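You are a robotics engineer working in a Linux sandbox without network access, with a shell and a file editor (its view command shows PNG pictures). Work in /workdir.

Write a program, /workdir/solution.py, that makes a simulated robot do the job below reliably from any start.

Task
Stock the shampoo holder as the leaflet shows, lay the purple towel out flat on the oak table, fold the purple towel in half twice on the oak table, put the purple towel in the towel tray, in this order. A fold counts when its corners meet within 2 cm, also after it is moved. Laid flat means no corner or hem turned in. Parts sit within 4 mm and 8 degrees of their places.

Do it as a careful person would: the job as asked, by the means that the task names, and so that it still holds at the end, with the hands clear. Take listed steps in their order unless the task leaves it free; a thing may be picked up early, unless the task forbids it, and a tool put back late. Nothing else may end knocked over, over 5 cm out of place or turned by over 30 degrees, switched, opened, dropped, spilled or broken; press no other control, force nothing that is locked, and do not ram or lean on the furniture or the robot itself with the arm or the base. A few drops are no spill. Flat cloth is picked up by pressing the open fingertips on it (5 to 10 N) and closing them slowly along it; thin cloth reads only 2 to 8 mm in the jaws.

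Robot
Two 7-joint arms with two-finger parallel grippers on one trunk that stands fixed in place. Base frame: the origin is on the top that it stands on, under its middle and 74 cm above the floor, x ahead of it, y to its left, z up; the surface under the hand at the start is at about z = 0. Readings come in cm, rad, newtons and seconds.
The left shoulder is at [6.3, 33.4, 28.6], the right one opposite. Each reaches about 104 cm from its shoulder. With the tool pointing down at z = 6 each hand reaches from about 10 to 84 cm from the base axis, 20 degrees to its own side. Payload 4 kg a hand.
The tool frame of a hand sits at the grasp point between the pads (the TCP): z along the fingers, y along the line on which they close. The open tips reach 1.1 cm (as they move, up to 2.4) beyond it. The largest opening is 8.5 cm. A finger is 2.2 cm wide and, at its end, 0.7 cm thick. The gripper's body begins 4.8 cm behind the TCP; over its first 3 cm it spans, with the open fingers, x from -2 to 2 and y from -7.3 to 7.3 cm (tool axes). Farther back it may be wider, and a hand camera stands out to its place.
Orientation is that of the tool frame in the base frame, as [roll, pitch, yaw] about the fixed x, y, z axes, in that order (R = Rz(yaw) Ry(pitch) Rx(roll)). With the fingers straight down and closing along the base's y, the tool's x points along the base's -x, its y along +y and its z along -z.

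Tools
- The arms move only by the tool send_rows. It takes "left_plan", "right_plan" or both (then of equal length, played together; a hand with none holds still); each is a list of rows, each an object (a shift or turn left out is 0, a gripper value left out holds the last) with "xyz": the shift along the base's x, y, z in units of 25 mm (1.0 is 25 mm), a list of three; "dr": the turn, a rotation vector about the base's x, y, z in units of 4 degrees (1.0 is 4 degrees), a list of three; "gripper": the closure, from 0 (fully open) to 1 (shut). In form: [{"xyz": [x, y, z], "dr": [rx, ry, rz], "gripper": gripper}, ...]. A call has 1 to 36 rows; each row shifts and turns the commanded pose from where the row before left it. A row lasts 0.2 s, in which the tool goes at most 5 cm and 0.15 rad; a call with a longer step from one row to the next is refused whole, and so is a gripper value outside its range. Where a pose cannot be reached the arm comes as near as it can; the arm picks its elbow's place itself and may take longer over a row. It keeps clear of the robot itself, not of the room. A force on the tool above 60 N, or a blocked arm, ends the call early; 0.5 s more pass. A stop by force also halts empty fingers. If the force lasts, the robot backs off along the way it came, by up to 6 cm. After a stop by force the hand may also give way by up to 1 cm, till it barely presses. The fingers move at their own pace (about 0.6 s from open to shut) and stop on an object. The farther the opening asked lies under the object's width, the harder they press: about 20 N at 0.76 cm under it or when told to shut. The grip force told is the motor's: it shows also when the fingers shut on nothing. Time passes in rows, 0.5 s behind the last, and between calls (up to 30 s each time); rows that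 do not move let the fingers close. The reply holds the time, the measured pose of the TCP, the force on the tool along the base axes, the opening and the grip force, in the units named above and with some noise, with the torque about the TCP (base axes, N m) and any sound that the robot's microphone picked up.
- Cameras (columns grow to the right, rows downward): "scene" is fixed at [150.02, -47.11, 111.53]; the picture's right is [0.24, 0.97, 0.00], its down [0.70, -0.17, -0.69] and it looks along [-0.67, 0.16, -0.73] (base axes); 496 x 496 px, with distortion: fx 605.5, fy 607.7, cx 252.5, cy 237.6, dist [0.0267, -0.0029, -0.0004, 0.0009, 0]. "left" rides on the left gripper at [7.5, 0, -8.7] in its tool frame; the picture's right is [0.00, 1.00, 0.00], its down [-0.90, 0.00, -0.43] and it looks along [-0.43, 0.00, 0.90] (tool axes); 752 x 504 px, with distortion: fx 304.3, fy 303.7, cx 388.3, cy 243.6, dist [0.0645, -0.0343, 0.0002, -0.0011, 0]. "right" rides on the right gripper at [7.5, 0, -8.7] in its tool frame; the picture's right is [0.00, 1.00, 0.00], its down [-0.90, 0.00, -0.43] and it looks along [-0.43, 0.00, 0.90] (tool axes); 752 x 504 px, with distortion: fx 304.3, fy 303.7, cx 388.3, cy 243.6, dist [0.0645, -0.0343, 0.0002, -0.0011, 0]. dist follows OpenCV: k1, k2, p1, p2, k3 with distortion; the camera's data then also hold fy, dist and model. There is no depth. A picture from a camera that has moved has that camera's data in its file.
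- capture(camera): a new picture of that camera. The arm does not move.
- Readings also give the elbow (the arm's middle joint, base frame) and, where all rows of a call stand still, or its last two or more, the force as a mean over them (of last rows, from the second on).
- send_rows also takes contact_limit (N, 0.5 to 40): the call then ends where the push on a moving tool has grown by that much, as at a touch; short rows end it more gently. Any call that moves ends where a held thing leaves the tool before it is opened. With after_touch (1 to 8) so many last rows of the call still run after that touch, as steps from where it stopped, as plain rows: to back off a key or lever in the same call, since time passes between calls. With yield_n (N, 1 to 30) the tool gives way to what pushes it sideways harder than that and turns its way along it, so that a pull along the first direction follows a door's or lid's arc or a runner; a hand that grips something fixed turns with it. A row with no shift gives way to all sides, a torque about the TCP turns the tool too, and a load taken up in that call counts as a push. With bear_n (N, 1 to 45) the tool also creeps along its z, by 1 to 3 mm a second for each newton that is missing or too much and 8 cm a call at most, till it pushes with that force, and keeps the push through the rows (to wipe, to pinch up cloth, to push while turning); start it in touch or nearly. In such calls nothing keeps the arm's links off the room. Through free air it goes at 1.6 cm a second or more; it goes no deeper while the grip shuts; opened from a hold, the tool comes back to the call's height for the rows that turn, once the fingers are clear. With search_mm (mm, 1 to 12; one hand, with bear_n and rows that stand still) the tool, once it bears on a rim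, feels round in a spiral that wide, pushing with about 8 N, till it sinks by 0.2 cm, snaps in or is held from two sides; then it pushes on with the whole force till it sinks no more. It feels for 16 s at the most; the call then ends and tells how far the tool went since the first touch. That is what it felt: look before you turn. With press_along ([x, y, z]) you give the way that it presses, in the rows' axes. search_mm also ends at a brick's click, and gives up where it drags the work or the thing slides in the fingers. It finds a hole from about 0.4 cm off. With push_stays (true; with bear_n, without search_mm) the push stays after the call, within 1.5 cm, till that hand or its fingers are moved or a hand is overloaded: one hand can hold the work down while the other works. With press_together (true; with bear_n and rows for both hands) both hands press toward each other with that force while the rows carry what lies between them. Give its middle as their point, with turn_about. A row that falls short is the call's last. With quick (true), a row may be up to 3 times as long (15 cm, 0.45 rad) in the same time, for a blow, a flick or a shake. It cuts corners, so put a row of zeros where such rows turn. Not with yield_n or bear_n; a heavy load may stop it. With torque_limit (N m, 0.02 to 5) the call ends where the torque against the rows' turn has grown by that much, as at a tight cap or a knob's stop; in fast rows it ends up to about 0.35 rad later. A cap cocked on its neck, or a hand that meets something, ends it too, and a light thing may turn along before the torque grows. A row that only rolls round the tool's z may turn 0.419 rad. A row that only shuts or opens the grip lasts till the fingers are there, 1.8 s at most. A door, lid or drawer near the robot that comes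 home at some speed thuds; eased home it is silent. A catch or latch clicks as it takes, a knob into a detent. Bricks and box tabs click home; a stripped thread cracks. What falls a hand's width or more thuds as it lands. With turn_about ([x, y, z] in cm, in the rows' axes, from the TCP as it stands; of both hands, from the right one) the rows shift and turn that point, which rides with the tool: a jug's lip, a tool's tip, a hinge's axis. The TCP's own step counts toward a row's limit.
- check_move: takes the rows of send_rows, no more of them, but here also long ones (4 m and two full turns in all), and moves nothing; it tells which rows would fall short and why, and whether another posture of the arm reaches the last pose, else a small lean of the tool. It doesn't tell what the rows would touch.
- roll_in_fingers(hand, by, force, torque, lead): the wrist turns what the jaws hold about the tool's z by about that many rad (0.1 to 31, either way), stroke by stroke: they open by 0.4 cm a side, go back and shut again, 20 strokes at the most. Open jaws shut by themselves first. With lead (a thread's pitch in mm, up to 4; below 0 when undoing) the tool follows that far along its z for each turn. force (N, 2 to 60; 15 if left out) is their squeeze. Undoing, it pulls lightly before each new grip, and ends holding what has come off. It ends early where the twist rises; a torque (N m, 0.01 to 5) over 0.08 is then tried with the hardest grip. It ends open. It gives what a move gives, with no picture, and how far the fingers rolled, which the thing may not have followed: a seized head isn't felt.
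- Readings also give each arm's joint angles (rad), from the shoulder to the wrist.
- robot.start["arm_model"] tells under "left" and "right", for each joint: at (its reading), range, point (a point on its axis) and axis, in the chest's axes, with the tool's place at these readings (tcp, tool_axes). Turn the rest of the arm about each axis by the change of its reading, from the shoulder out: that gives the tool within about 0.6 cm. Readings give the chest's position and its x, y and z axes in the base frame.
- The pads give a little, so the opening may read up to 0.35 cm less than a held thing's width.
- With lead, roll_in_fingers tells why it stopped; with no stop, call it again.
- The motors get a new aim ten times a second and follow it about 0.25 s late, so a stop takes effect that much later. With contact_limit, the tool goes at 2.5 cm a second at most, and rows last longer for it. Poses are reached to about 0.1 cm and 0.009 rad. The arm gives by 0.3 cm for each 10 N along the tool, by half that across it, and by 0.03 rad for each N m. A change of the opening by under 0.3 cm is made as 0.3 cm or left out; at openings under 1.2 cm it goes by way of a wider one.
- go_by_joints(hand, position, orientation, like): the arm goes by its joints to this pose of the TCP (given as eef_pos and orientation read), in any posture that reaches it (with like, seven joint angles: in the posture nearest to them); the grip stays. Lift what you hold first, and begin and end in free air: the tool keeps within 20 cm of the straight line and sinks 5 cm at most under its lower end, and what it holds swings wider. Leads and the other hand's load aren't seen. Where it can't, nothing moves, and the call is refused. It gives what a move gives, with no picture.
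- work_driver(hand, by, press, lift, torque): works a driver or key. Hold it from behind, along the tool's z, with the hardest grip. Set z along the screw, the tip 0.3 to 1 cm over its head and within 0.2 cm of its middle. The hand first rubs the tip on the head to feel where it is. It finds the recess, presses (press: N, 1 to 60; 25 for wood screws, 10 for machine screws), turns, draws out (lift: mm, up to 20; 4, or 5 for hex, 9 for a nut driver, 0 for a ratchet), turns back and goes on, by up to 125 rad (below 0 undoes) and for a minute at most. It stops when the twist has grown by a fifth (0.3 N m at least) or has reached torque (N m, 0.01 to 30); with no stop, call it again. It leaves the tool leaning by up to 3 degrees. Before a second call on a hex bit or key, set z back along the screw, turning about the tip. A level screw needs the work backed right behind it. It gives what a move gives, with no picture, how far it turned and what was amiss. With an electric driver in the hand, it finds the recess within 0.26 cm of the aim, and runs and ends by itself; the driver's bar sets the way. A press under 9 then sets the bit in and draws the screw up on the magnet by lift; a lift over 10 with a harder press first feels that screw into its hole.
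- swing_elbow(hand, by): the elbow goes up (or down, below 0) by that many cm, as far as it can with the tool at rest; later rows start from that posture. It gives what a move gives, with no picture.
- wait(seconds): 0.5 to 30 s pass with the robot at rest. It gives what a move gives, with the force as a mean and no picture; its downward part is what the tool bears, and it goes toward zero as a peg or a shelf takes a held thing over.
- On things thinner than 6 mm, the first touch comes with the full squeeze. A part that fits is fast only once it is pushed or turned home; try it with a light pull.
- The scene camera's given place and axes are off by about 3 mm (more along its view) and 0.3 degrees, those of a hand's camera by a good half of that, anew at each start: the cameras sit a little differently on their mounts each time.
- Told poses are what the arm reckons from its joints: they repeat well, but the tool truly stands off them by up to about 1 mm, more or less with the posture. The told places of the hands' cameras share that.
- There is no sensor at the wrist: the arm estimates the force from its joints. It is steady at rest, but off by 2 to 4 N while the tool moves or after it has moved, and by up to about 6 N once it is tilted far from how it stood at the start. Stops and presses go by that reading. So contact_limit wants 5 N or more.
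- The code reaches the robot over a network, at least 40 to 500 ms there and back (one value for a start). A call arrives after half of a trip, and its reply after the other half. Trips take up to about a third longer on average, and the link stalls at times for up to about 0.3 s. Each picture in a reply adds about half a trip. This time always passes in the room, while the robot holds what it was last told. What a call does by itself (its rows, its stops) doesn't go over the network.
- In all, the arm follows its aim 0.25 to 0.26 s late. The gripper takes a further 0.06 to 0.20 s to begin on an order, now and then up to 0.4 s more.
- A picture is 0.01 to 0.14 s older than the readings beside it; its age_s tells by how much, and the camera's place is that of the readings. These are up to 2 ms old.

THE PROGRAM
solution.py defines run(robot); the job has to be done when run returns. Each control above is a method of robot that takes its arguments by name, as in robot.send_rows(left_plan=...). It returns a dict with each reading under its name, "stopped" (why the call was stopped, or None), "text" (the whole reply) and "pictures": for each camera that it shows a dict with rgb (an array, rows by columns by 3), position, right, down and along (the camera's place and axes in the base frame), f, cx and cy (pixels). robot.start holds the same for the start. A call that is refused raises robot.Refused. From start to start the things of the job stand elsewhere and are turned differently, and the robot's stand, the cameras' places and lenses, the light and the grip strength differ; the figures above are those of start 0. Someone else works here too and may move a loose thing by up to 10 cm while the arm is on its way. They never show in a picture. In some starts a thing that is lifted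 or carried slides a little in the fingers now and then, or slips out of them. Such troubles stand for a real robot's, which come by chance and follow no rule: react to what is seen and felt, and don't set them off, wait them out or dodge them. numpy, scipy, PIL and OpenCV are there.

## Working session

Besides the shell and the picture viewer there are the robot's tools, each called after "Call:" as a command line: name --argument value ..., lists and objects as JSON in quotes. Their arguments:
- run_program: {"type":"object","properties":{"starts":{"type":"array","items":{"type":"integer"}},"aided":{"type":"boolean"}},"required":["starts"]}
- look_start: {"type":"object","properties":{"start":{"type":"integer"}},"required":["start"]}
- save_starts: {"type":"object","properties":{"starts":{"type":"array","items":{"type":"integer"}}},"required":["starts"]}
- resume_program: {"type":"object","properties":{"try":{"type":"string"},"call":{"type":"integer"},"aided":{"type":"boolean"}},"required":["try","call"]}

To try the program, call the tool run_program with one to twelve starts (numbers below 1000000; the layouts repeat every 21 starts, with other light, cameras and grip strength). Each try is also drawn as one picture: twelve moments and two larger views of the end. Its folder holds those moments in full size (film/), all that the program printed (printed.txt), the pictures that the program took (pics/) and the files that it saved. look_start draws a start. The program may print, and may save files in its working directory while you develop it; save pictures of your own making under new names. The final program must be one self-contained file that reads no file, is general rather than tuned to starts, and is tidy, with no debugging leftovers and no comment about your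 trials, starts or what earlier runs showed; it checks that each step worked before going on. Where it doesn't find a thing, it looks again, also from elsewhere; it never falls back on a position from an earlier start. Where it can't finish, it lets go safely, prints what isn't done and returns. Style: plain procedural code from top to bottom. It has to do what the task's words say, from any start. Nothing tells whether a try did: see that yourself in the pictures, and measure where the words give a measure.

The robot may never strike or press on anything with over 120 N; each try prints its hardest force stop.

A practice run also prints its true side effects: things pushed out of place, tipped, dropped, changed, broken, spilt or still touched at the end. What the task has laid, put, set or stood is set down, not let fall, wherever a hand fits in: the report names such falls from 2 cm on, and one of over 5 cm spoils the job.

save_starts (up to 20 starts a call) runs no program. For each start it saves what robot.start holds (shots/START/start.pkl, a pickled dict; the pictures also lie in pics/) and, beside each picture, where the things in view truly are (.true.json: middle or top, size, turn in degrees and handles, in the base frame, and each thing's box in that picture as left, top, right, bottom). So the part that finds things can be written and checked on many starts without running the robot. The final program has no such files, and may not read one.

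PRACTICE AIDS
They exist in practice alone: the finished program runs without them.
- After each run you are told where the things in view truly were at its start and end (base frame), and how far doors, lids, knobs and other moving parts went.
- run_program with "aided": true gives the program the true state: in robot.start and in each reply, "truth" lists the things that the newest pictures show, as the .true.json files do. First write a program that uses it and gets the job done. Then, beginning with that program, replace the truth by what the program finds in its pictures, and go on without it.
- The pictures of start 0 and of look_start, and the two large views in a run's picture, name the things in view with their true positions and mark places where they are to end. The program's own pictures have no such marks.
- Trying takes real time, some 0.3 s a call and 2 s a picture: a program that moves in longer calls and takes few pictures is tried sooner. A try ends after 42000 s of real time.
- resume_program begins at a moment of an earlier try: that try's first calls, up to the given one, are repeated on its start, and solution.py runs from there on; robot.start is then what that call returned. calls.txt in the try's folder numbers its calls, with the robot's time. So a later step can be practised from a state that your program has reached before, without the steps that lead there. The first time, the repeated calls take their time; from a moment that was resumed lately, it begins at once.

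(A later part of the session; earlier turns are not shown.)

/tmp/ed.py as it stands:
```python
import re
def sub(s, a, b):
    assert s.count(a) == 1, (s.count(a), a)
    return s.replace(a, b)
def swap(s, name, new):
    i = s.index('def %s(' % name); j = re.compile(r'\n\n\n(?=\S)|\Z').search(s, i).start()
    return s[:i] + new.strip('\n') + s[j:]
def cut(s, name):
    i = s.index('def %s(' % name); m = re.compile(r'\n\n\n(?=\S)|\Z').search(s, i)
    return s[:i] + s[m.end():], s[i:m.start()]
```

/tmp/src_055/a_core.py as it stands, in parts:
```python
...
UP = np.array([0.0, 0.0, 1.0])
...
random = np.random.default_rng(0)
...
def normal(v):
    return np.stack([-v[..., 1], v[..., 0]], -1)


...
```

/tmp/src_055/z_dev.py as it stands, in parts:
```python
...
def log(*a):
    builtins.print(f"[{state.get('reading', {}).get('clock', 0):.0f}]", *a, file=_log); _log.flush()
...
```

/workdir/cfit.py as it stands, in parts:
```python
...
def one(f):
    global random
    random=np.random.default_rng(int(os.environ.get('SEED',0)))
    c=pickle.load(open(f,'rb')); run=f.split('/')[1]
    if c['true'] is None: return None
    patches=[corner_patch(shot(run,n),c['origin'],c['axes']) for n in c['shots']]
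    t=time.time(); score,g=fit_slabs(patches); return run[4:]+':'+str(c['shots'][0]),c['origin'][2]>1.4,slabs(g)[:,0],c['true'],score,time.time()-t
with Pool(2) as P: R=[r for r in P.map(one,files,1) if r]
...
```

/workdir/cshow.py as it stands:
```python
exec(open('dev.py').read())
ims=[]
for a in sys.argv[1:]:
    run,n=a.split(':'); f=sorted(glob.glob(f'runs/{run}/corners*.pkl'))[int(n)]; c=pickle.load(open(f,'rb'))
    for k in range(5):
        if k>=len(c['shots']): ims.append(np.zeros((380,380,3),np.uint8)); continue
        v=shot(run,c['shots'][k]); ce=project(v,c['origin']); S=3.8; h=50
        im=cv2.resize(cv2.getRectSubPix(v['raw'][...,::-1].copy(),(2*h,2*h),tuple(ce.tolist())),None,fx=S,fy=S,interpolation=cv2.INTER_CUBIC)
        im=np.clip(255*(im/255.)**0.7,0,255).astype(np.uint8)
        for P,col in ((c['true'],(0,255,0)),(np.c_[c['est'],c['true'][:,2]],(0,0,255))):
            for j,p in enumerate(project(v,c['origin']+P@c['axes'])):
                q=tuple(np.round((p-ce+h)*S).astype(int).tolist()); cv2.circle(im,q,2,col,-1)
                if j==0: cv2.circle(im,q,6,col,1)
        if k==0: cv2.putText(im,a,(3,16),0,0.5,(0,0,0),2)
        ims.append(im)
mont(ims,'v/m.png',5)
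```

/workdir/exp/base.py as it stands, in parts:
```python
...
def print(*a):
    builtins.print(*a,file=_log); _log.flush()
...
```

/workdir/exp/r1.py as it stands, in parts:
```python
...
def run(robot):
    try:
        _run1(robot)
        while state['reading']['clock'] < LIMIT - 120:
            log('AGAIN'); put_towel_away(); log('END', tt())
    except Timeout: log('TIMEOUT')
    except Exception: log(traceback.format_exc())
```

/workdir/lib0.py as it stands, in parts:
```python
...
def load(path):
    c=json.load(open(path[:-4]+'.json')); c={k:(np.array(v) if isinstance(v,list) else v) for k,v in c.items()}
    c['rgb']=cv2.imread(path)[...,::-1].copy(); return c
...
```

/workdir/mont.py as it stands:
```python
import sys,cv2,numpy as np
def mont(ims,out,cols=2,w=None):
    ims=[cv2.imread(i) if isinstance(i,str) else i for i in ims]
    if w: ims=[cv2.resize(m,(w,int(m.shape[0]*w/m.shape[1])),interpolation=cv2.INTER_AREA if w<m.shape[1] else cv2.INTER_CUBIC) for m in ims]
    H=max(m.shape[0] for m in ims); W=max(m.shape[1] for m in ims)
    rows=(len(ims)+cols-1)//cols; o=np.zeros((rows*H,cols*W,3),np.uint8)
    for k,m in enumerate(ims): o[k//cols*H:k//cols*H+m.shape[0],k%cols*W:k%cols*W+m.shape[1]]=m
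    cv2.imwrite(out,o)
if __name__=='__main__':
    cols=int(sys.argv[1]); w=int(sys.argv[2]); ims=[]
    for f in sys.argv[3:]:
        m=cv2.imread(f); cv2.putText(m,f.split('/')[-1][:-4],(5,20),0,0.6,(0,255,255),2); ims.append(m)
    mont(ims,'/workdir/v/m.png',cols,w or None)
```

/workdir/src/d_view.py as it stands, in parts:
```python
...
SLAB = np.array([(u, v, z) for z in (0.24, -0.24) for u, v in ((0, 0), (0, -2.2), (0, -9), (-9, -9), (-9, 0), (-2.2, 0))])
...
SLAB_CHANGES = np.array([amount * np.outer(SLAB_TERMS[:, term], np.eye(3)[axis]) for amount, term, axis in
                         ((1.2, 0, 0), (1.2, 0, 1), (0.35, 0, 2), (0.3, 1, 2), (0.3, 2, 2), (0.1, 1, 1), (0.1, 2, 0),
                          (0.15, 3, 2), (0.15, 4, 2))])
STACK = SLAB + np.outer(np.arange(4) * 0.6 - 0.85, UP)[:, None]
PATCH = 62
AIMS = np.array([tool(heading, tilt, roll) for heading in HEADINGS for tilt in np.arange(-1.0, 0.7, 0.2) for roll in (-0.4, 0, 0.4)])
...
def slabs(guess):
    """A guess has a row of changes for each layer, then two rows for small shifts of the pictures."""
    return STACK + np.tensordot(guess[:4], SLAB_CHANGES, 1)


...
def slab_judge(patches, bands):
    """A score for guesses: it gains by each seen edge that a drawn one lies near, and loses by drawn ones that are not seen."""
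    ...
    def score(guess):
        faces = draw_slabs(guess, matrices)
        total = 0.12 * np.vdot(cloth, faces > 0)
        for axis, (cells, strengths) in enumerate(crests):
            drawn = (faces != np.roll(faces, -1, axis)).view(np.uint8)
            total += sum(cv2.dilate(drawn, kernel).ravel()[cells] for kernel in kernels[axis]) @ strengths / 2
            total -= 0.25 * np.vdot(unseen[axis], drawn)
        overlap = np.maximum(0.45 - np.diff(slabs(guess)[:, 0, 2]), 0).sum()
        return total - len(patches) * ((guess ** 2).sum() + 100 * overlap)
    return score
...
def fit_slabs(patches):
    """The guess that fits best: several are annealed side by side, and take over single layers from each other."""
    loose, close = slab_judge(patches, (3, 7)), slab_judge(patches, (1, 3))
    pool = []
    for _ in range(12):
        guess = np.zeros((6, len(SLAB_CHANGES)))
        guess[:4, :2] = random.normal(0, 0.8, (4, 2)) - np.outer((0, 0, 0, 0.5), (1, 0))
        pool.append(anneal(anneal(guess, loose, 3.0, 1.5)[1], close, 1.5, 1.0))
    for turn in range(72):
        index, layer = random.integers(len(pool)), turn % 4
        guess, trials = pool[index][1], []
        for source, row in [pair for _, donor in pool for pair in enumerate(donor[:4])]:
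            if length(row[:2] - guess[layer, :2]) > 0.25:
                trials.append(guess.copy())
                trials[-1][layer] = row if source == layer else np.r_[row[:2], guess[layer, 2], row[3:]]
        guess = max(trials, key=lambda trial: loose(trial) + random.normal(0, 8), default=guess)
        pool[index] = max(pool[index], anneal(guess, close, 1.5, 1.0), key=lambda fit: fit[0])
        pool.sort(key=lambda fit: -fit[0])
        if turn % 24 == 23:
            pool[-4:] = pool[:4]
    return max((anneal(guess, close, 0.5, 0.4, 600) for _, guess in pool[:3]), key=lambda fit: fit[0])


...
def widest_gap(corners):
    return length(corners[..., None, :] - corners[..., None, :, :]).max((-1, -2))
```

```bash
cd /workdir && python3 - <<'EOF'
exec(open('/tmp/ed.py').read())
s=open('/workdir/src/d_view.py').read()
s=sub(s,"""STACK = SLAB + np.outer(np.arange(4) * 0.6 - 0.85, UP)[:, None]
""","""STACK = SLAB + np.outer((-0.92, -0.32, 0.2, 0.9), UP)[:, None]
# The outer layers, which go round the second fold, end short of the inner ones; the lowest layer lies flat.
USUAL = np.pad([(0.2, 0.15), (0.95, 0.1), (0.95, 0.25), (0.1, 0.1)], ((0, 2), (0, 7)))
FIRMNESS = np.ones_like(USUAL)
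FIRMNESS[:4, :3], FIRMNESS[0, [3, 4, 7, 8]] = [(3, 3, 30), (5, 5, 2), (5, 5, 2), (3, 3, 1)], 10
""")
s=sub(s,"((guess ** 2).sum() + 100 * overlap)","(np.vdot(FIRMNESS, (guess - USUAL) ** 2) + 100 * overlap)")
s=sub(s,"""        guess = np.zeros((6, len(SLAB_CHANGES)))
        guess[:4, :2] = random.normal(0, 0.8, (4, 2)) - np.outer((0, 0, 0, 0.5), (1, 0))
""","""        guess = USUAL.copy()
        guess[:4, :2] += random.normal(0, 0.5, (4, 2))
""")
open('/workdir/src/d_view.py','w').write(s)
EOF
time python3 cfit.py 055
```

```text
start147:139   tray  est 1.50 tru 2.02 du   0.0  -0.0   0.1  -0.0 dv  -0.4  -0.1   0.1   0.1 score 2718
start150:81    tray  est 1.89 tru 2.28 du   1.4   0.1  -0.1  -0.2 dv   0.0   0.6  -0.0  -0.0 score 1990
start150:87    tray  est 1.24 tru 2.55 du   1.2   0.2  -0.3  -0.2 dv   0.1   0.4  -0.1  -0.1 score 2102
start150:93    tray  est 1.17 tru 2.51 du   1.1   0.3  -1.0  -0.3 dv   0.1   0.4  -0.1  -0.1 score 1883
start151:70    tray  est 1.66 tru 1.61 du   0.2  -0.1   0.1  -0.1 dv   0.0   0.5  -0.0  -0.0 score 2800
start153:64    table est 2.06 tru 2.61 du  -0.1  -1.2   1.4   0.1 dv  -0.6   2.3  -1.5   0.6 score 1698
start156:66    table est 0.90 tru 4.25 du  -0.9   0.6  -0.6   0.6 dv  -1.2   1.2  -1.5   2.9 score 2235
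start156:122   table est 1.36 tru 1.32 du  -0.0   0.0   0.0  -0.2 dv  -0.0   1.2   0.0  -0.1 score 2471
31 gap err mean -0.22 median|.| 0.06  >0.25: 6  >0.5: 5 layer err median [0.15, 0.07, 0.09, 0.07] >0.5 [5 6 3 2] time 13.7
real	3m44.393s
user	7m11.655s
sys	0m2.143s
```

```bash
cd /workdir && python3 cshow.py 055_start156:0 055_start147:3 055_start153:0 055_start156:1 && grep -E "sizes|STAGE" runs/055_start156/log.txt runs/055_start153/log.txt runs/055_start149/log.txt runs/055_start147/log.txt | grep -B1 -E "STAGE [23]" | cut -c1-140 | head -60
```

```text
runs/055_start156/log.txt:[521] sizes [[43.74, 42.52], [13.37, 13.2]] 0.898 tray -20.0
runs/055_start156/log.txt:[521] STAGE 2
runs/055_start156/log.txt:[546] sizes [[21.11, 21.98], [13.27, 13.66]] 0.937 tray -19.95
runs/055_start156/log.txt:[546] STAGE 3
--
runs/055_start156/log.txt:[1351] sizes [[43.26, 44.15], [12.75, 12.72]] 0.928 tray -22.78
runs/055_start156/log.txt:[1351] STAGE 2
runs/055_start156/log.txt:[1378] sizes [[21.0, 22.06], [13.09, 13.35]] 0.93 tray -22.14
runs/055_start156/log.txt:[1378] STAGE 3
--
runs/055_start153/log.txt:[471] sizes [[43.97, 44.56], [13.01, 13.14]] 0.955 tray -22.34
runs/055_start153/log.txt:[471] STAGE 2
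runs/055_start153/log.txt:[495] sizes [[21.58, 21.99], [13.9, 13.46]] 0.929 tray -22.36
runs/055_start153/log.txt:[495] STAGE 3
--
runs/055_start153/log.txt:[1024] sizes [[43.93, 44.46], [13.51, 13.19]] 0.954 tray -23.05
runs/055_start153/log.txt:[1024] STAGE 2
runs/055_start153/log.txt:[1049] sizes [[21.34, 22.61], [12.97, 13.45]] 0.938 tray -22.95
runs/055_start153/log.txt:[1049] STAGE 3
--
runs/055_start149/log.txt:[635] sizes [[42.93, 43.62], [12.78, 12.76]] 0.932 tray -25.72
runs/055_start149/log.txt:[635] STAGE 2
runs/055_start149/log.txt:[658] sizes [[21.28, 22.23], [12.91, 13.04]] 0.947 tray -23.28
runs/055_start149/log.txt:[658] STAGE 3
--
runs/055_start149/log.txt:[1245] sizes [[43.29, 43.17], [12.6, 12.89]] 0.941 tray -28.7
runs/055_start149/log.txt:[1245] STAGE 2
runs/055_start149/log.txt:[1269] sizes [[21.1, 21.68], [13.32, 13.35]] 0.955 tray -28.39
runs/055_start149/log.txt:[1269] STAGE 3
--
runs/055_start147/log.txt:[584] sizes [[43.89, 43.67], [13.12, 13.21]] 0.952 tray -48.25
runs/055_start147/log.txt:[584] STAGE 2
runs/055_start147/log.txt:[611] sizes [[21.39, 22.25], [13.2, 13.72]] 0.943 tray -26.27
runs/055_start147/log.txt:[611] STAGE 3
--
runs/055_start147/log.txt:[839] sizes [[44.25, 43.55], [13.2, 13.28]] 0.908 tray -48.31
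runs/055_start147/log.txt:[839] STAGE 2
runs/055_start147/log.txt:[866] sizes [[21.41, 22.01], [13.1, 13.71]] 0.946 tray -26.21
runs/055_start147/log.txt:[866] STAGE 3
--
runs/055_start147/log.txt:[1176] sizes [[44.09, 43.77], [13.47, 13.0]] 0.936 tray -48.79
runs/055_start147/log.txt:[1176] STAGE 2
runs/055_start147/log.txt:[1204] sizes [[21.46, 21.99], [13.21, 13.38]] 0.961 tray -27.14
runs/055_start147/log.txt:[1204] STAGE 3
```

View /workdir/v/m.png

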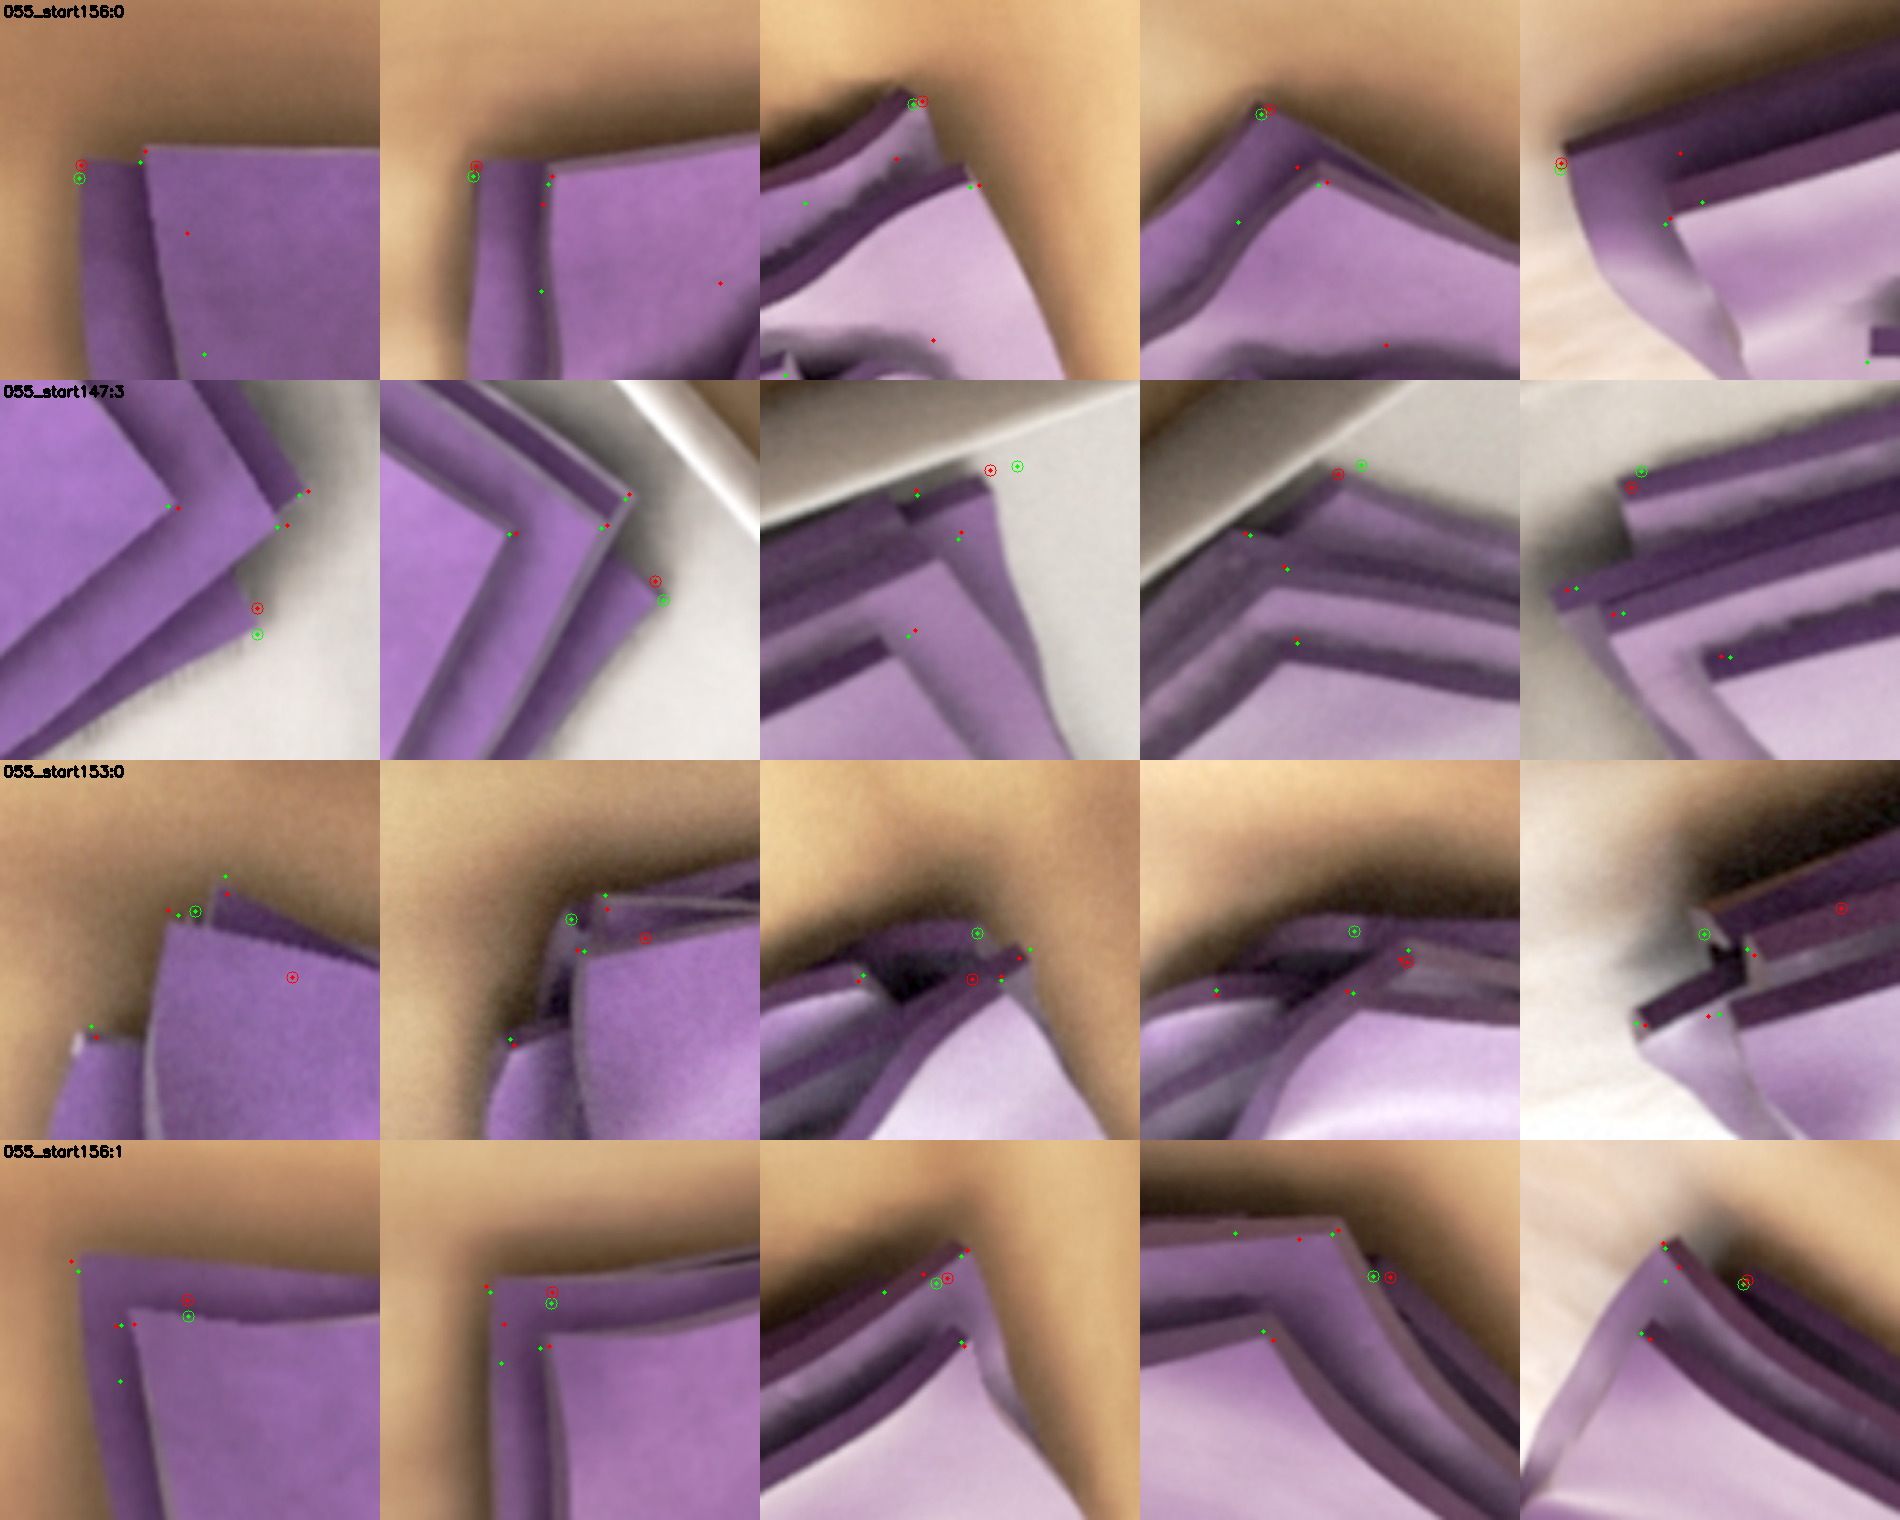

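```bash
cd /workdir && cat > /tmp/pa.py <<'EOF'
FIRMNESS = np.ones_like(USUAL)
FIRMNESS[:4, :3] = [(1, 1, 30), (1.5, 1.5, 3), (1.5, 1.5, 3), (0.7, 0.7, 2)]
FIRMNESS[0, [3, 4, 7, 8]] = 10
FIRMNESS[:4, 5:7] = 0.3
EOF
time python3 cfit.py 055 /tmp/pa.py
```

```text
start147:139   tray  est 1.53 tru 2.02 du   0.0  -0.0   0.0  -0.0 dv  -0.5   0.2  -0.1   0.1 score 2722
start149:70    table est 2.46 tru 2.20 du  -0.0   0.0   0.2  -0.0 dv   0.1  -0.2   0.2  -0.1 score 2578
start150:81    tray  est 2.06 tru 2.28 du   1.4   0.2  -2.2  -0.2 dv  -0.0   0.6   0.0  -0.0 score 2021
start150:87    tray  est 1.57 tru 2.55 du   1.4   0.3  -1.9  -0.3 dv  -0.0   0.4   0.0  -0.2 score 2121
start150:93    tray  est 1.17 tru 2.51 du   1.4   0.2  -0.2  -0.3 dv   0.1   0.5  -0.2  -0.1 score 1918
start151:70    tray  est 1.66 tru 1.61 du   0.0  -0.0   0.1  -0.0 dv   0.0  -0.0   0.0  -0.5 score 2787
start153:64    table est 2.09 tru 2.61 du  -0.1  -1.3   1.5   0.1 dv  -0.6   2.2  -1.6   0.6 score 1787
start156:66    table est 1.03 tru 4.25 du  -0.9   0.7  -0.7   0.7 dv  -1.4   1.1  -1.1   2.8 score 2280
start156:122   table est 1.36 tru 1.32 du  -0.0   0.1   0.0  -0.2 dv  -0.0   1.3   0.0  -0.0 score 2508
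31 gap err mean -0.21 median|.| 0.09  >0.25: 6  >0.5: 4 layer err median [0.13, 0.08, 0.09, 0.07] >0.5 [5 5 4 2] time 13.2
real	3m37.751s
user	6m58.246s
sys	0m2.064s
```

```bash
cd /workdir && cat > /tmp/pa.py <<'EOF'
FIRMNESS = np.ones_like(USUAL)
FIRMNESS[:4, :3] = [(1, 1, 1), (1.5, 1.5, 1), (1.5, 1.5, 1), (0.7, 0.7, 1)]
FIRMNESS[0, [3, 4, 7, 8]] = 10
FIRMNESS[:4, 5:7] = 0.3
EOF
python3 - <<'EOF'
s=open('/workdir/cfit.py').read()
s=s.replace("t=time.time(); score,g=fit_slabs(patches); return","t=time.time(); score,g=fit_slabs(patches); pickle.dump((patches,g,c),open('/tmp/cf_'+run[4:]+'_'+str(c['shots'][0])+'.pkl','wb')); return")
open('/workdir/cfit.py','w').write(s)
EOF
time python3 cfit.py 055 /tmp/pa.py
cat > cev.py <<'EOF'
exec(open('dev.py').read())
f=lambda x,n=1:' '.join(f'{a:5.{n}f}' for a in x)
FIRMNESS=FIRMNESS*0
for fn in sorted(glob.glob('/tmp/cf_*.pkl')):
    patches,g,c=pickle.load(open(fn,'rb')); J=slab_judge(patches,(1,3)); s=J(g); ev=[]
    for k in range(4):
        h=g.copy(); h[k,:2]-=5; ev.append(s-J(h))
    e=slabs(g)[:,0]; t=c['true']
    print(fn[13:-4].ljust(8),'tray ' if c['origin'][2]>1.4 else 'table',f'{widest_gap(e[:,:2]):.2f} {widest_gap(t[:,:2]):.2f}','ev',f(ev,0),'dz',f(e[:,2]-0.24-t[:,2],2),'z',f(e[:,2]-0.24,2),'s',round(s))
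EOF
python3 cev.py
```

```text
start147:139   tray  est 1.55 tru 2.02 du   0.0  -0.0  -0.0   0.0 dv  -0.5  -0.0   0.1   0.0 score 2772
start148:99    table est 1.66 tru 1.35 du  -0.0   0.0   0.4  -0.2 dv  -0.0   0.0   0.0  -0.2 score 2579
start150:81    tray  est 2.08 tru 2.28 du   1.2   0.2  -2.2  -0.2 dv  -0.0   0.4   0.0  -0.1 score 2018
start150:87    tray  est 1.32 tru 2.55 du   1.1   0.3  -1.6  -0.3 dv  -0.0   0.4   0.0  -0.1 score 2125
start150:93    tray  est 1.18 tru 2.51 du   1.2   0.2  -0.2  -0.3 dv   0.1   0.5  -0.1  -0.1 score 1914
start153:64    table est 2.08 tru 2.61 du  -0.1  -0.0   0.7   0.0 dv  -0.7   0.1  -0.1   0.2 score 1764
start156:66    table est 0.81 tru 4.25 du  -1.2   0.5  -0.5   0.6 dv  -1.6   1.1  -1.1   2.8 score 2262
start156:122   table est 1.33 tru 1.32 du  -0.1   0.1   0.1  -0.2 dv   0.1   1.4  -0.6  -0.1 score 2552
31 gap err mean -0.22 median|.| 0.11  >0.25: 6  >0.5: 4 layer err median [0.16, 0.11, 0.07, 0.09] >0.5 [5 4 5 1] time 13.8
147_103  table 1.33 1.27 ev   139   201   585   254 dz  0.12 -0.10  0.01 -0.05 z -0.78 -0.30  0.31  0.85 s 2775
147_129  table 1.50 1.51 ev   367   233   424   191 dz  0.08 -0.23 -0.06  0.03 z -0.82 -0.33  0.34  1.03 s 2901
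147_139  tray  1.55 2.02 ev   335   261   310   214 dz -0.04 -0.07  0.04  0.02 z -0.99 -0.32  0.39  0.87 s 2846
147_145  tray  1.26 1.50 ev   376   246   377   250 dz -0.03 -0.04  0.01  0.03 z -0.98 -0.19  0.26  0.88 s 2895
147_80   table 1.47 1.58 ev   233   283   702   210 dz -0.26 -0.25 -0.21 -0.06 z -0.96 -0.15  0.39  1.04 s 2728
148_109  tray  1.57 1.80 ev   528   233   393   231 dz  0.10 -0.02  0.02 -0.07 z -0.85 -0.37  0.17  0.98 s 2899
148_115  tray  1.64 1.72 ev   324   227   335   236 dz -0.04 -0.04 -0.08 -0.05 z -0.99 -0.39  0.17  0.90 s 2670
148_68   table 1.42 1.51 ev   136   239   448   238 dz -0.06 -0.05  0.27 -0.18 z -0.96 -0.45  0.17  1.52 s 2679
148_99   table 1.66 1.35 ev   325   115   382   141 dz -0.02  0.11  0.15 -0.21 z -0.92 -0.39  0.15  0.89 s 2626
149_112  table 1.64 1.46 ev   581   177   184   368 dz -0.08 -0.30 -0.06 -0.19 z -0.98 -0.50  0.24  1.11 s 2815
149_124  tray  1.30 1.14 ev   709   230   345   365 dz -0.11 -0.17 -0.13 -0.20 z -0.96 -0.42  0.12  0.75 s 3519
149_70   table 2.39 2.20 ev   308   280   399    83 dz -0.22 -0.32 -0.35 -0.29 z -1.12 -0.32  0.45  1.51 s 2724
150_101  tray  2.06 2.05 ev     0     4   351   323 dz -0.00  0.01  0.15  0.17 z -0.95 -0.34  0.20  0.72 s 1700
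150_65   table 1.69 1.60 ev   209    38   550   279 dz  0.00 -0.00  0.07 -0.14 z -0.90 -0.40  0.17  0.86 s 2715
150_75   tray  2.02 2.13 ev    32   363   439   222 dz -0.00 -0.04 -0.02 -0.02 z -0.95 -0.39  0.13  0.83 s 2670
150_81   tray  2.08 2.28 ev    35   544   119   191 dz -0.10  0.42  0.50  0.39 z -1.05 -0.23  0.25  1.14 s 2106
150_87   tray  1.32 2.55 ev     3   489    89   203 dz  0.03  0.40  0.56  0.40 z -0.92 -0.35  0.11  0.95 s 2172
150_93   tray  1.18 2.51 ev     8    58    75   348 dz -0.12  0.36  0.46  0.33 z -1.07 -0.49  0.01  0.78 s 1951
151_60   table 1.46 1.42 ev   332   212   311   298 dz  0.04 -0.13  0.02  0.04 z -0.86 -0.43  0.22  0.84 s 2707
151_70   tray  1.72 1.61 ev   563    93   231   243 dz -0.16  0.01 -0.09 -0.21 z -1.11 -0.44  0.06  0.64 s 2881
152_120  table 1.79 1.61 ev   118   159   642   254 dz  0.10  0.11  0.07 -0.10 z -0.80 -0.29  0.27  0.90 s 2712
152_61   table 1.46 1.58 ev   119   174   606   230 dz  0.08  0.01  0.17 -0.03 z -0.82 -0.29  0.37  0.87 s 2604
152_87   table 1.64 1.66 ev   142   111   352   239 dz  0.12 -0.02  0.03  0.05 z -0.78 -0.32  0.13  0.85 s 2363
153_110  table 1.94 1.94 ev   130   100   620   149 dz  0.03  0.02  0.24  0.07 z -0.87 -0.38  0.34  1.37 s 2196
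153_64   table 2.08 2.61 ev   141   180   179   239 dz -0.92 -0.17 -0.19  0.04 z -0.92 -0.07  0.41  1.04 s 1840
155_97   table 2.16 2.00 ev   196   161   543   228 dz -0.05  0.05  0.12 -0.20 z -0.95 -0.35  0.22  1.20 s 2654
156_122  table 1.33 1.32 ev   189   435   152   245 dz -0.07  0.39  0.66  0.06 z -0.97 -0.21  0.26  0.76 s 2647
156_66   table 0.81 4.25 ev    47   332   115    20 dz -0.25  0.24 -0.13 -0.58 z -1.15 -0.66  0.27  0.72 s 2315
163_103  table 1.01 0.98 ev   256   366   286   400 dz -0.02 -0.01  0.06  0.02 z -0.92 -0.31  0.26  1.02 s 3146
163_62   table 1.07 0.98 ev   119   310   450   417 dz -0.03  0.03  0.01 -0.05 z -0.93 -0.27  0.31  1.05 s 2917
163_76   tray  2.10 2.20 ev   563   243   436   216 dz  0.00 -0.12 -0.09 -0.03 z -0.95 -0.27  0.26  0.92 s 3399
real	3m46.299s
user	7m15.596s
sys	0m1.940s
```

```bash
cd /workdir && cat > seq.py <<'EOF'
import re,glob,sys
for d in sorted(glob.glob(f'runs/{sys.argv[1]}*')):
    out=[]; 
    for l in open(d+'/log.txt'):
        m=re.match(r'\[(\d+)\]\s+(.*)',l)
        if not m: continue
        t,b=m.groups()
        if b.startswith('towel '): out.append('\n   '+t+' a'+re.search(r'area ([\d.]+)',b).group(1)[:4] if False else ' | '+t+' a'+re.search(r'area ([\d.]+)',b).group(1)[:4])
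        elif b.startswith('STAGE') and b[6]!='0': out.append('S'+b[6])
        elif b.startswith('shut'): out.append('g'+b.split()[3])
        elif b.startswith('hang'): out.append('TWO')
        elif b.startswith('drag') and 'inf' not in b: out.append('one')
        elif b.startswith('TROUBLE'): out.append('!'+b[8:40])
        elif b.startswith(('END','AGAIN','TIMEOUT')): out.append(b.split()[0])
    print(d[5:],' '.join(out),'\n')
EOF
python3 seq.py 055
```

```text
055_start147 !the rinse bottle slipped [[83.6, !the right hand did not arrive [[  | 366 a0.30 one g0.45  | 428 a0.52 g0.53 g0.68 TWO  | 481 a0.85 g0.4 g0.47 TWO  | 533 a1.02 S1 g0.33 g0.47  | 584 a0.50 S2 g1.35  | 611 a0.25 S3 !the corners do not meet  | 658 a0.27 one g1.0  | 692 a0.38 one g0.28  | 728 a0.57 g0.47 g0.45 TWO  | 784 a1.00 S1 g0.65 g0.47  | 839 a0.50 S2 g0.72  | 866 a0.25 S3 !the corners do not meet  | 915 a0.26 one g1.25  | 950 a0.24 one g0.75  | 986 a0.24 one g0.6  | 1025 a0.46 g0.53 g0.6 TWO  | 1074 a0.54 g0.33 g0.47 TWO  | 1126 a1.01 S1 g0.45 g0.45  | 1176 a0.51 S2 g0.75  | 1204 a0.25 S3 g1.68  | 1292 a0.23 S4 g1.12  | 1322 a0.25 S4  | 1386 a0.25 S4 END 

055_start148  | 287 a0.32 one g0.53  | 328 a0.55 g0.32 g0.76 TWO  | 388 a0.62 g0.68 g0.29 TWO  | 449 a0.96 g0.32 g0.36 TWO  | 511 a1.0 S1 g0.72 g0.32  | 569 a0.50 S2 g0.76  | 597 a0.26 S3 !the corners do not meet  | 634 a0.27 one g0.79  | 669 a0.30 one g0.43  | 700 a0.48 g0.43 g0.48 TWO  | 770 a0.56 g0.43 g0.65 TWO  | 834 a0.95 g0.29 g0.32 TWO  | 894 a1.00 S1 g0.4 g0.36  | 950 a0.50 S2 g0.79  | 979 a0.25 S3 g1.73  | 1061 a0.23 S4 g1.24  | 1088 a0.25 S4  | 1134 a0.25 S4 END AGAIN  | 1185 a0.27 one g0.79  | 1220 a0.26 one g0.84  | 1258 a0.26 one g0.53  | 1291 a0.44 g0.48 g0.79 TWO  | 1346 a0.69 one g0.32 TIMEOUT 

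055_start149  | 257 a0.29 one g0.57  | 301 a0.47 g0.42 g0.42 TWO  | 367 a0.78 g0.53 g0.57 TWO  | 424 a0.87 g0.84 g0.3 TWO  | 478 a0.88 g0.46 g0.57 TWO  | 530 a0.95 g0.42 g0.42 TWO  | 585 a0.98 S1 g0.46 g0.27  | 635 a0.49 S2 g0.76  | 658 a0.24 S3 !the corners do not meet  | 689 a0.26 one g0.76  | 721 a0.39 one g0.49  | 757 a0.37 one g0.27  | 794 a0.38 one g0.68  | 823 a0.49 g0.42 g0.57 TWO  | 878 a0.6 g0.27 g0.3 TWO  | 935 a0.47 one g0.72  | 970 a0.49 one g0.42  | 1014 a0.42 one g0.65  | 1049 a0.51 one g0.46  | 1082 a0.42 g0.72 g0.61 TWO  | 1139 a0.58 g0.46 g0.57 TWO  | 1196 a0.99 S1 g0.3 g0.42  | 1245 a0.49 S2 g0.95  | 1269 a0.24 S3 g1.56  | 1337 a0.23 S4 g0.84  | 1358 a0.24 S4 !the towel cannot be reached wher  | 1364 a0.24 S4 !the towel cannot be reached wher  | 1369 a0.24 S4 !the corners do not meet in the t TIMEOUT 

055_start150  | 224 a0.30 one g0.55  | 273 a0.51 g0.53 g0.6 TWO  | 332 a0.82 g0.28 g0.45 TWO  | 382 a0.99 g0.4 g0.4 TWO  | 431 a1.01 S1 g0.53 g0.6  | 487 a0.50 S2 g0.75  | 527 a0.25 S3 g1.75  | 623 a0.23 S4 g0.88  | 650 a0.25 S4  | 695 a0.26 S4  | 740 a0.26 S4  | 782 a0.26 S4  | 825 a0.26 S4 g1.2  | 864 a0.26 S4 !the corners do not meet in the t  | 903 a0.28 one g1.45  | 936 a0.24 one g0.6  | 988 a0.26 one g0.75  | 1035 a0.44 g0.6 g0.75 TWO  | 1087 a0.41 g0.53 g0.45 TWO  | 1142 a0.59 one g0.45  | 1190 a0.65 g0.4 g0.53 TWO  | 1250 a0.76 g0.65 g0.47 TWO  | 1303 a0.64 g0.33 g0.35 TWO TIMEOUT 

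055_start151  | 282 a0.28 one g0.43  | 343 a0.55 g0.41 g0.56 TWO  | 394 a0.64 g0.32 g0.43 TWO  | 447 a0.98 S1 g0.56 g0.43  | 500 a0.49 S2 g0.71  | 526 a0.25 S3 g1.6  | 614 a0.23 S4 g0.99  | 646 a0.25 S4 END AGAIN  | 708 a0.27 one g0.64  | 741 a0.23 one g1.04  | 774 a0.41 g0.6 g0.76 TWO  | 832 a0.50 g0.36 g0.64 TWO  | 882 a0.72 g0.56 g0.69 TWO  | 936 a0.88 g0.43 g0.28 TWO  | 990 a0.58 one g0.41  | 1022 a0.47 g0.32 g0.64 TWO  | 1073 a0.58 one g0.41  | 1106 a0.53 g0.43 g0.76 TWO  | 1161 a0.51 g0.43 g0.71 TWO  | 1208 a0.57 one g0.8  | 1243 a0.39 one g0.52  | 1278 a0.38 one g0.6  | 1314 a0.40 g0.76 g1.08 TWO TIMEOUT 

055_start152  | 282 a0.31 one g0.43  | 314 a0.44 g0.43 g0.76 TWO  | 364 a0.89 g0.43 g0.69 TWO  | 419 a1.02 S1 g0.36 g0.64  | 462 a0.51 S2 g1.4  | 486 a0.26 S3 !the corners do not meet  | 532 a0.27 one g0.6  | 566 a0.39 one g0.43  | 598 a0.52 g0.6 g0.43 TWO  | 653 a0.88 g0.41 g0.64 TWO  | 710 a1.01 S1 g0.64 g0.43  | 757 a0.50 S2 g0.71  | 785 a0.26 S3 !the corners do not meet  | 832 a0.27 one g0.69  | 863 a0.23 one g0.48  | 896 a0.29 one g0.48  | 926 a0.39 one g0.64  | 956 a0.45 g0.43 g0.6 TWO  | 1003 a0.71 g0.43 g0.32 TWO  | 1053 a0.98 g0.36 g0.43 TWO  | 1100 a1.02 S1 g0.6 g0.64  | 1146 a0.52 S2 g0.8  | 1177 a0.26 S3 !the corners do not meet  | 1222 a0.27 one g0.6  | 1257 a0.48 g0.48 g0.76 TWO  | 1306 a0.48 g0.48 g0.6 TWO  | 1353 a0.53 g0.69 g0.6 TWO TIMEOUT 

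055_start153  | 254 a0.29 one g0.39  | 299 a0.56 g0.75 g0.45 TWO  | 360 a0.82 g0.57 g0.33 TWO  | 418 a1.01 S1 g0.63 g0.33  | 471 a0.51 S2 g0.72  | 495 a0.25 S3 !the corners do not meet  | 529 a0.26 one g0.39  | 567 a0.29 one g0.75  | 602 a0.49 g0.63 g0.51 TWO  | 657 a0.61 one g0.36  | 690 a0.41 one g0.45  | 733 a0.54 one g0.33  | 774 a0.43 g0.51 g0.45 TWO  | 831 a0.61 one g0.45  | 864 a0.45 g0.63 g0.39 TWO  | 919 a0.94 g0.39 g0.45 TWO  | 976 a1.01 S1 g0.6 g0.39  | 1024 a0.51 S2 g0.72  | 1049 a0.25 S3 !the corners do not meet  | 1083 a0.26 one g0.75  | 1120 a0.26 one g0.99  | 1156 a0.25 one g1.23  | 1193 a0.28 one g0.81  | 1228 a0.29 one g0.57  | 1257 a0.35 one g0.48  | 1289 a0.42 g0.51 g0.72 TWO  | 1345 a0.45 g0.39 g0.45 TWO TIMEOUT 

055_start154 !the right hand did not arrive [[ !there is no room to take the sca !there is no room to take the sca !the scalp brush is no longer whe !the right hand did not arrive [[  | 460 a0.31 one g0.44  | 511 a0.45 g0.41 g0.44 TWO  | 557 a0.64 g0.37 g0.31 TWO  | 607 a0.96 g0.41 g0.37 TWO  | 656 a1.01 S1 g0.31 g0.44  | 703 a0.50 S2 g0.85  | 765 a0.21 one g0.41  | 816 a0.41 g0.54 g0.31 TWO  | 871 a0.53 g0.48 g0.27 TWO  | 926 a0.65 g0.65 g0.31 TWO  | 985 a0.63 one g0.44  | 1039 a0.48 g0.41 g0.51 TWO  | 1096 a1.00 S1 g0.41 g0.44  | 1144 a0.50 S2 g1.16  | 1198 a0.21 one g0.41  | 1250 a0.48 g0.85 g0.44 TWO  | 1302 a0.57 g0.41 g0.51 TWO  | 1354 a0.59 g0.41 g0.44 TWO TIMEOUT 

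055_start155 !the scalp brush is no longer whe !the scalp brush slipped [[66.0,   | 376 a0.31 one g0.4  | 434 a0.57 g0.45 g0.65 TWO !no viewpoint is within reach !no viewpoint is within reach  | 532 a0.65 g0.47 g0.65 TWO  | 589 a0.64 g0.4 g0.47 TWO  | 647 a0.98 g0.4 g0.45 TWO  | 699 a1.01 S1 g0.45 g0.45 !no viewpoint is within reach !no viewpoint is within reach !no viewpoint is within reach !no viewpoint is within reach !no viewpoint is within reach  | 860 a0.50 S2 g0.75  | 903 a0.25 S3 !the corners do not meet  | 937 a0.27 one g0.72  | 981 a0.26 one g0.68  | 1042 a0.50 g0.35 g0.72 TWO  | 1111 a0.39 one g0.47 !no viewpoint is within reach !no viewpoint is within reach !no viewpoint is within reach  | 1206 a0.42 g0.6 g0.33 TWO  | 1257 a0.72 g0.95 g0.45 TWO  | 1307 a0.52 g0.53 g0.65 TWO  | 1352 a0.74 one g0.65 TIMEOUT 

055_start156  | 244 a0.31 one g0.44  | 278 a0.56 g0.48 g0.52 TWO  | 343 a0.63 g0.44 g0.0 !the towel is not in the fingers  | 402 a0.63 g0.48 g0.6 TWO  | 468 a0.99 S1 g0.44 g0.4  | 521 a0.49 S2 g1.32  | 546 a0.25 S3 !the corners do not meet  | 582 a0.26 one g0.84  | 616 a0.25 one g0.76  | 648 a0.24 one g0.84  | 680 a0.39 one g0.48  | 713 a0.49 one g0.48  | 748 a0.50 g0.52 g0.72 TWO  | 805 a0.71 g0.48 g0.44 TWO  | 859 a0.98 g0.36 g0.48 TWO  | 916 a0.98 S1 g0.4 g0.48  | 964 a0.42 one g0.72  | 998 a0.36 one g0.8  | 1031 a0.46 g0.68 g0.48 TWO  | 1094 a0.50 g0.64 g0.64 TWO  | 1162 a0.54 one g0.32  | 1197 a0.64 g0.6 g0.48 TWO  | 1250 a0.76 g0.48 g0.68 TWO  | 1304 a1.00 S1 g0.28 g0.32  | 1351 a0.49 S2 g0.76  | 1378 a0.25 S3 g1.96 TIMEOUT 

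055_start161  | 270 a0.31 one g0.44  | 336 a0.43 g0.27 g0.44 TWO  | 385 a0.97 g0.44 g0.44 TWO  | 438 a1.02 S1 g0.27 g0.48  | 488 a0.50 S2 g0.82  | 543 a0.22 one g1.33  | 589 a0.34 one g0.31  | 645 a0.45 g0.61 g0.44 TWO  | 694 a0.83 g0.44 g0.44 TWO  | 742 a0.99 g0.37 g0.44 TWO  | 792 a1.00 S1 g0.61 g0.65  | 843 a0.50 S2 g0.75  | 896 a0.21 one g0.75  | 948 a0.36 one g0.44  | 1006 a0.46 g0.27 g0.48 TWO  | 1052 a0.56 g0.27 g0.41 TWO  | 1100 a0.46 g0.65 g0.75 TWO  | 1153 a0.98 one g0.65  | 1209 a0.46 g0.65 g0.44 TWO  | 1259 a0.46 g0.68 g0.27 TWO  | 1311 a0.52 g0.68 g0.48 TWO TIMEOUT 

055_start163  | 305 a0.29 one g0.44  | 362 a0.52 g0.57 g0.63 TWO  | 414 a0.75 g0.63 g0.57 TWO  | 484 a1.01 S1 g0.4 g0.48  | 542 a0.50 S2 g0.76  | 585 a0.25 S3 g1.64  | 694 a0.23 S4 g1.07  | 728 a0.25 S4 g1.05  | 774 a0.25 S4 g1.15  | 817 a0.24 S4 !the corners do not meet in the t  | 874 a0.26 one g0.76  | 909 a0.25 one g0.76  | 968 a0.46 one g0.63  | 1023 a0.50 g0.67 g0.67 TWO  | 1076 a0.78 g0.67 g0.44 TWO  | 1131 a1.01 S1 g0.4 g0.44  | 1188 a0.50 S2 g0.71  | 1232 a0.25 S3 g1.76  | 1339 a0.23 S4 g0.92  | 1372 a0.24 S4 g1.07  | 1414 a0.24 S4 g1.11 TIMEOUT 
```

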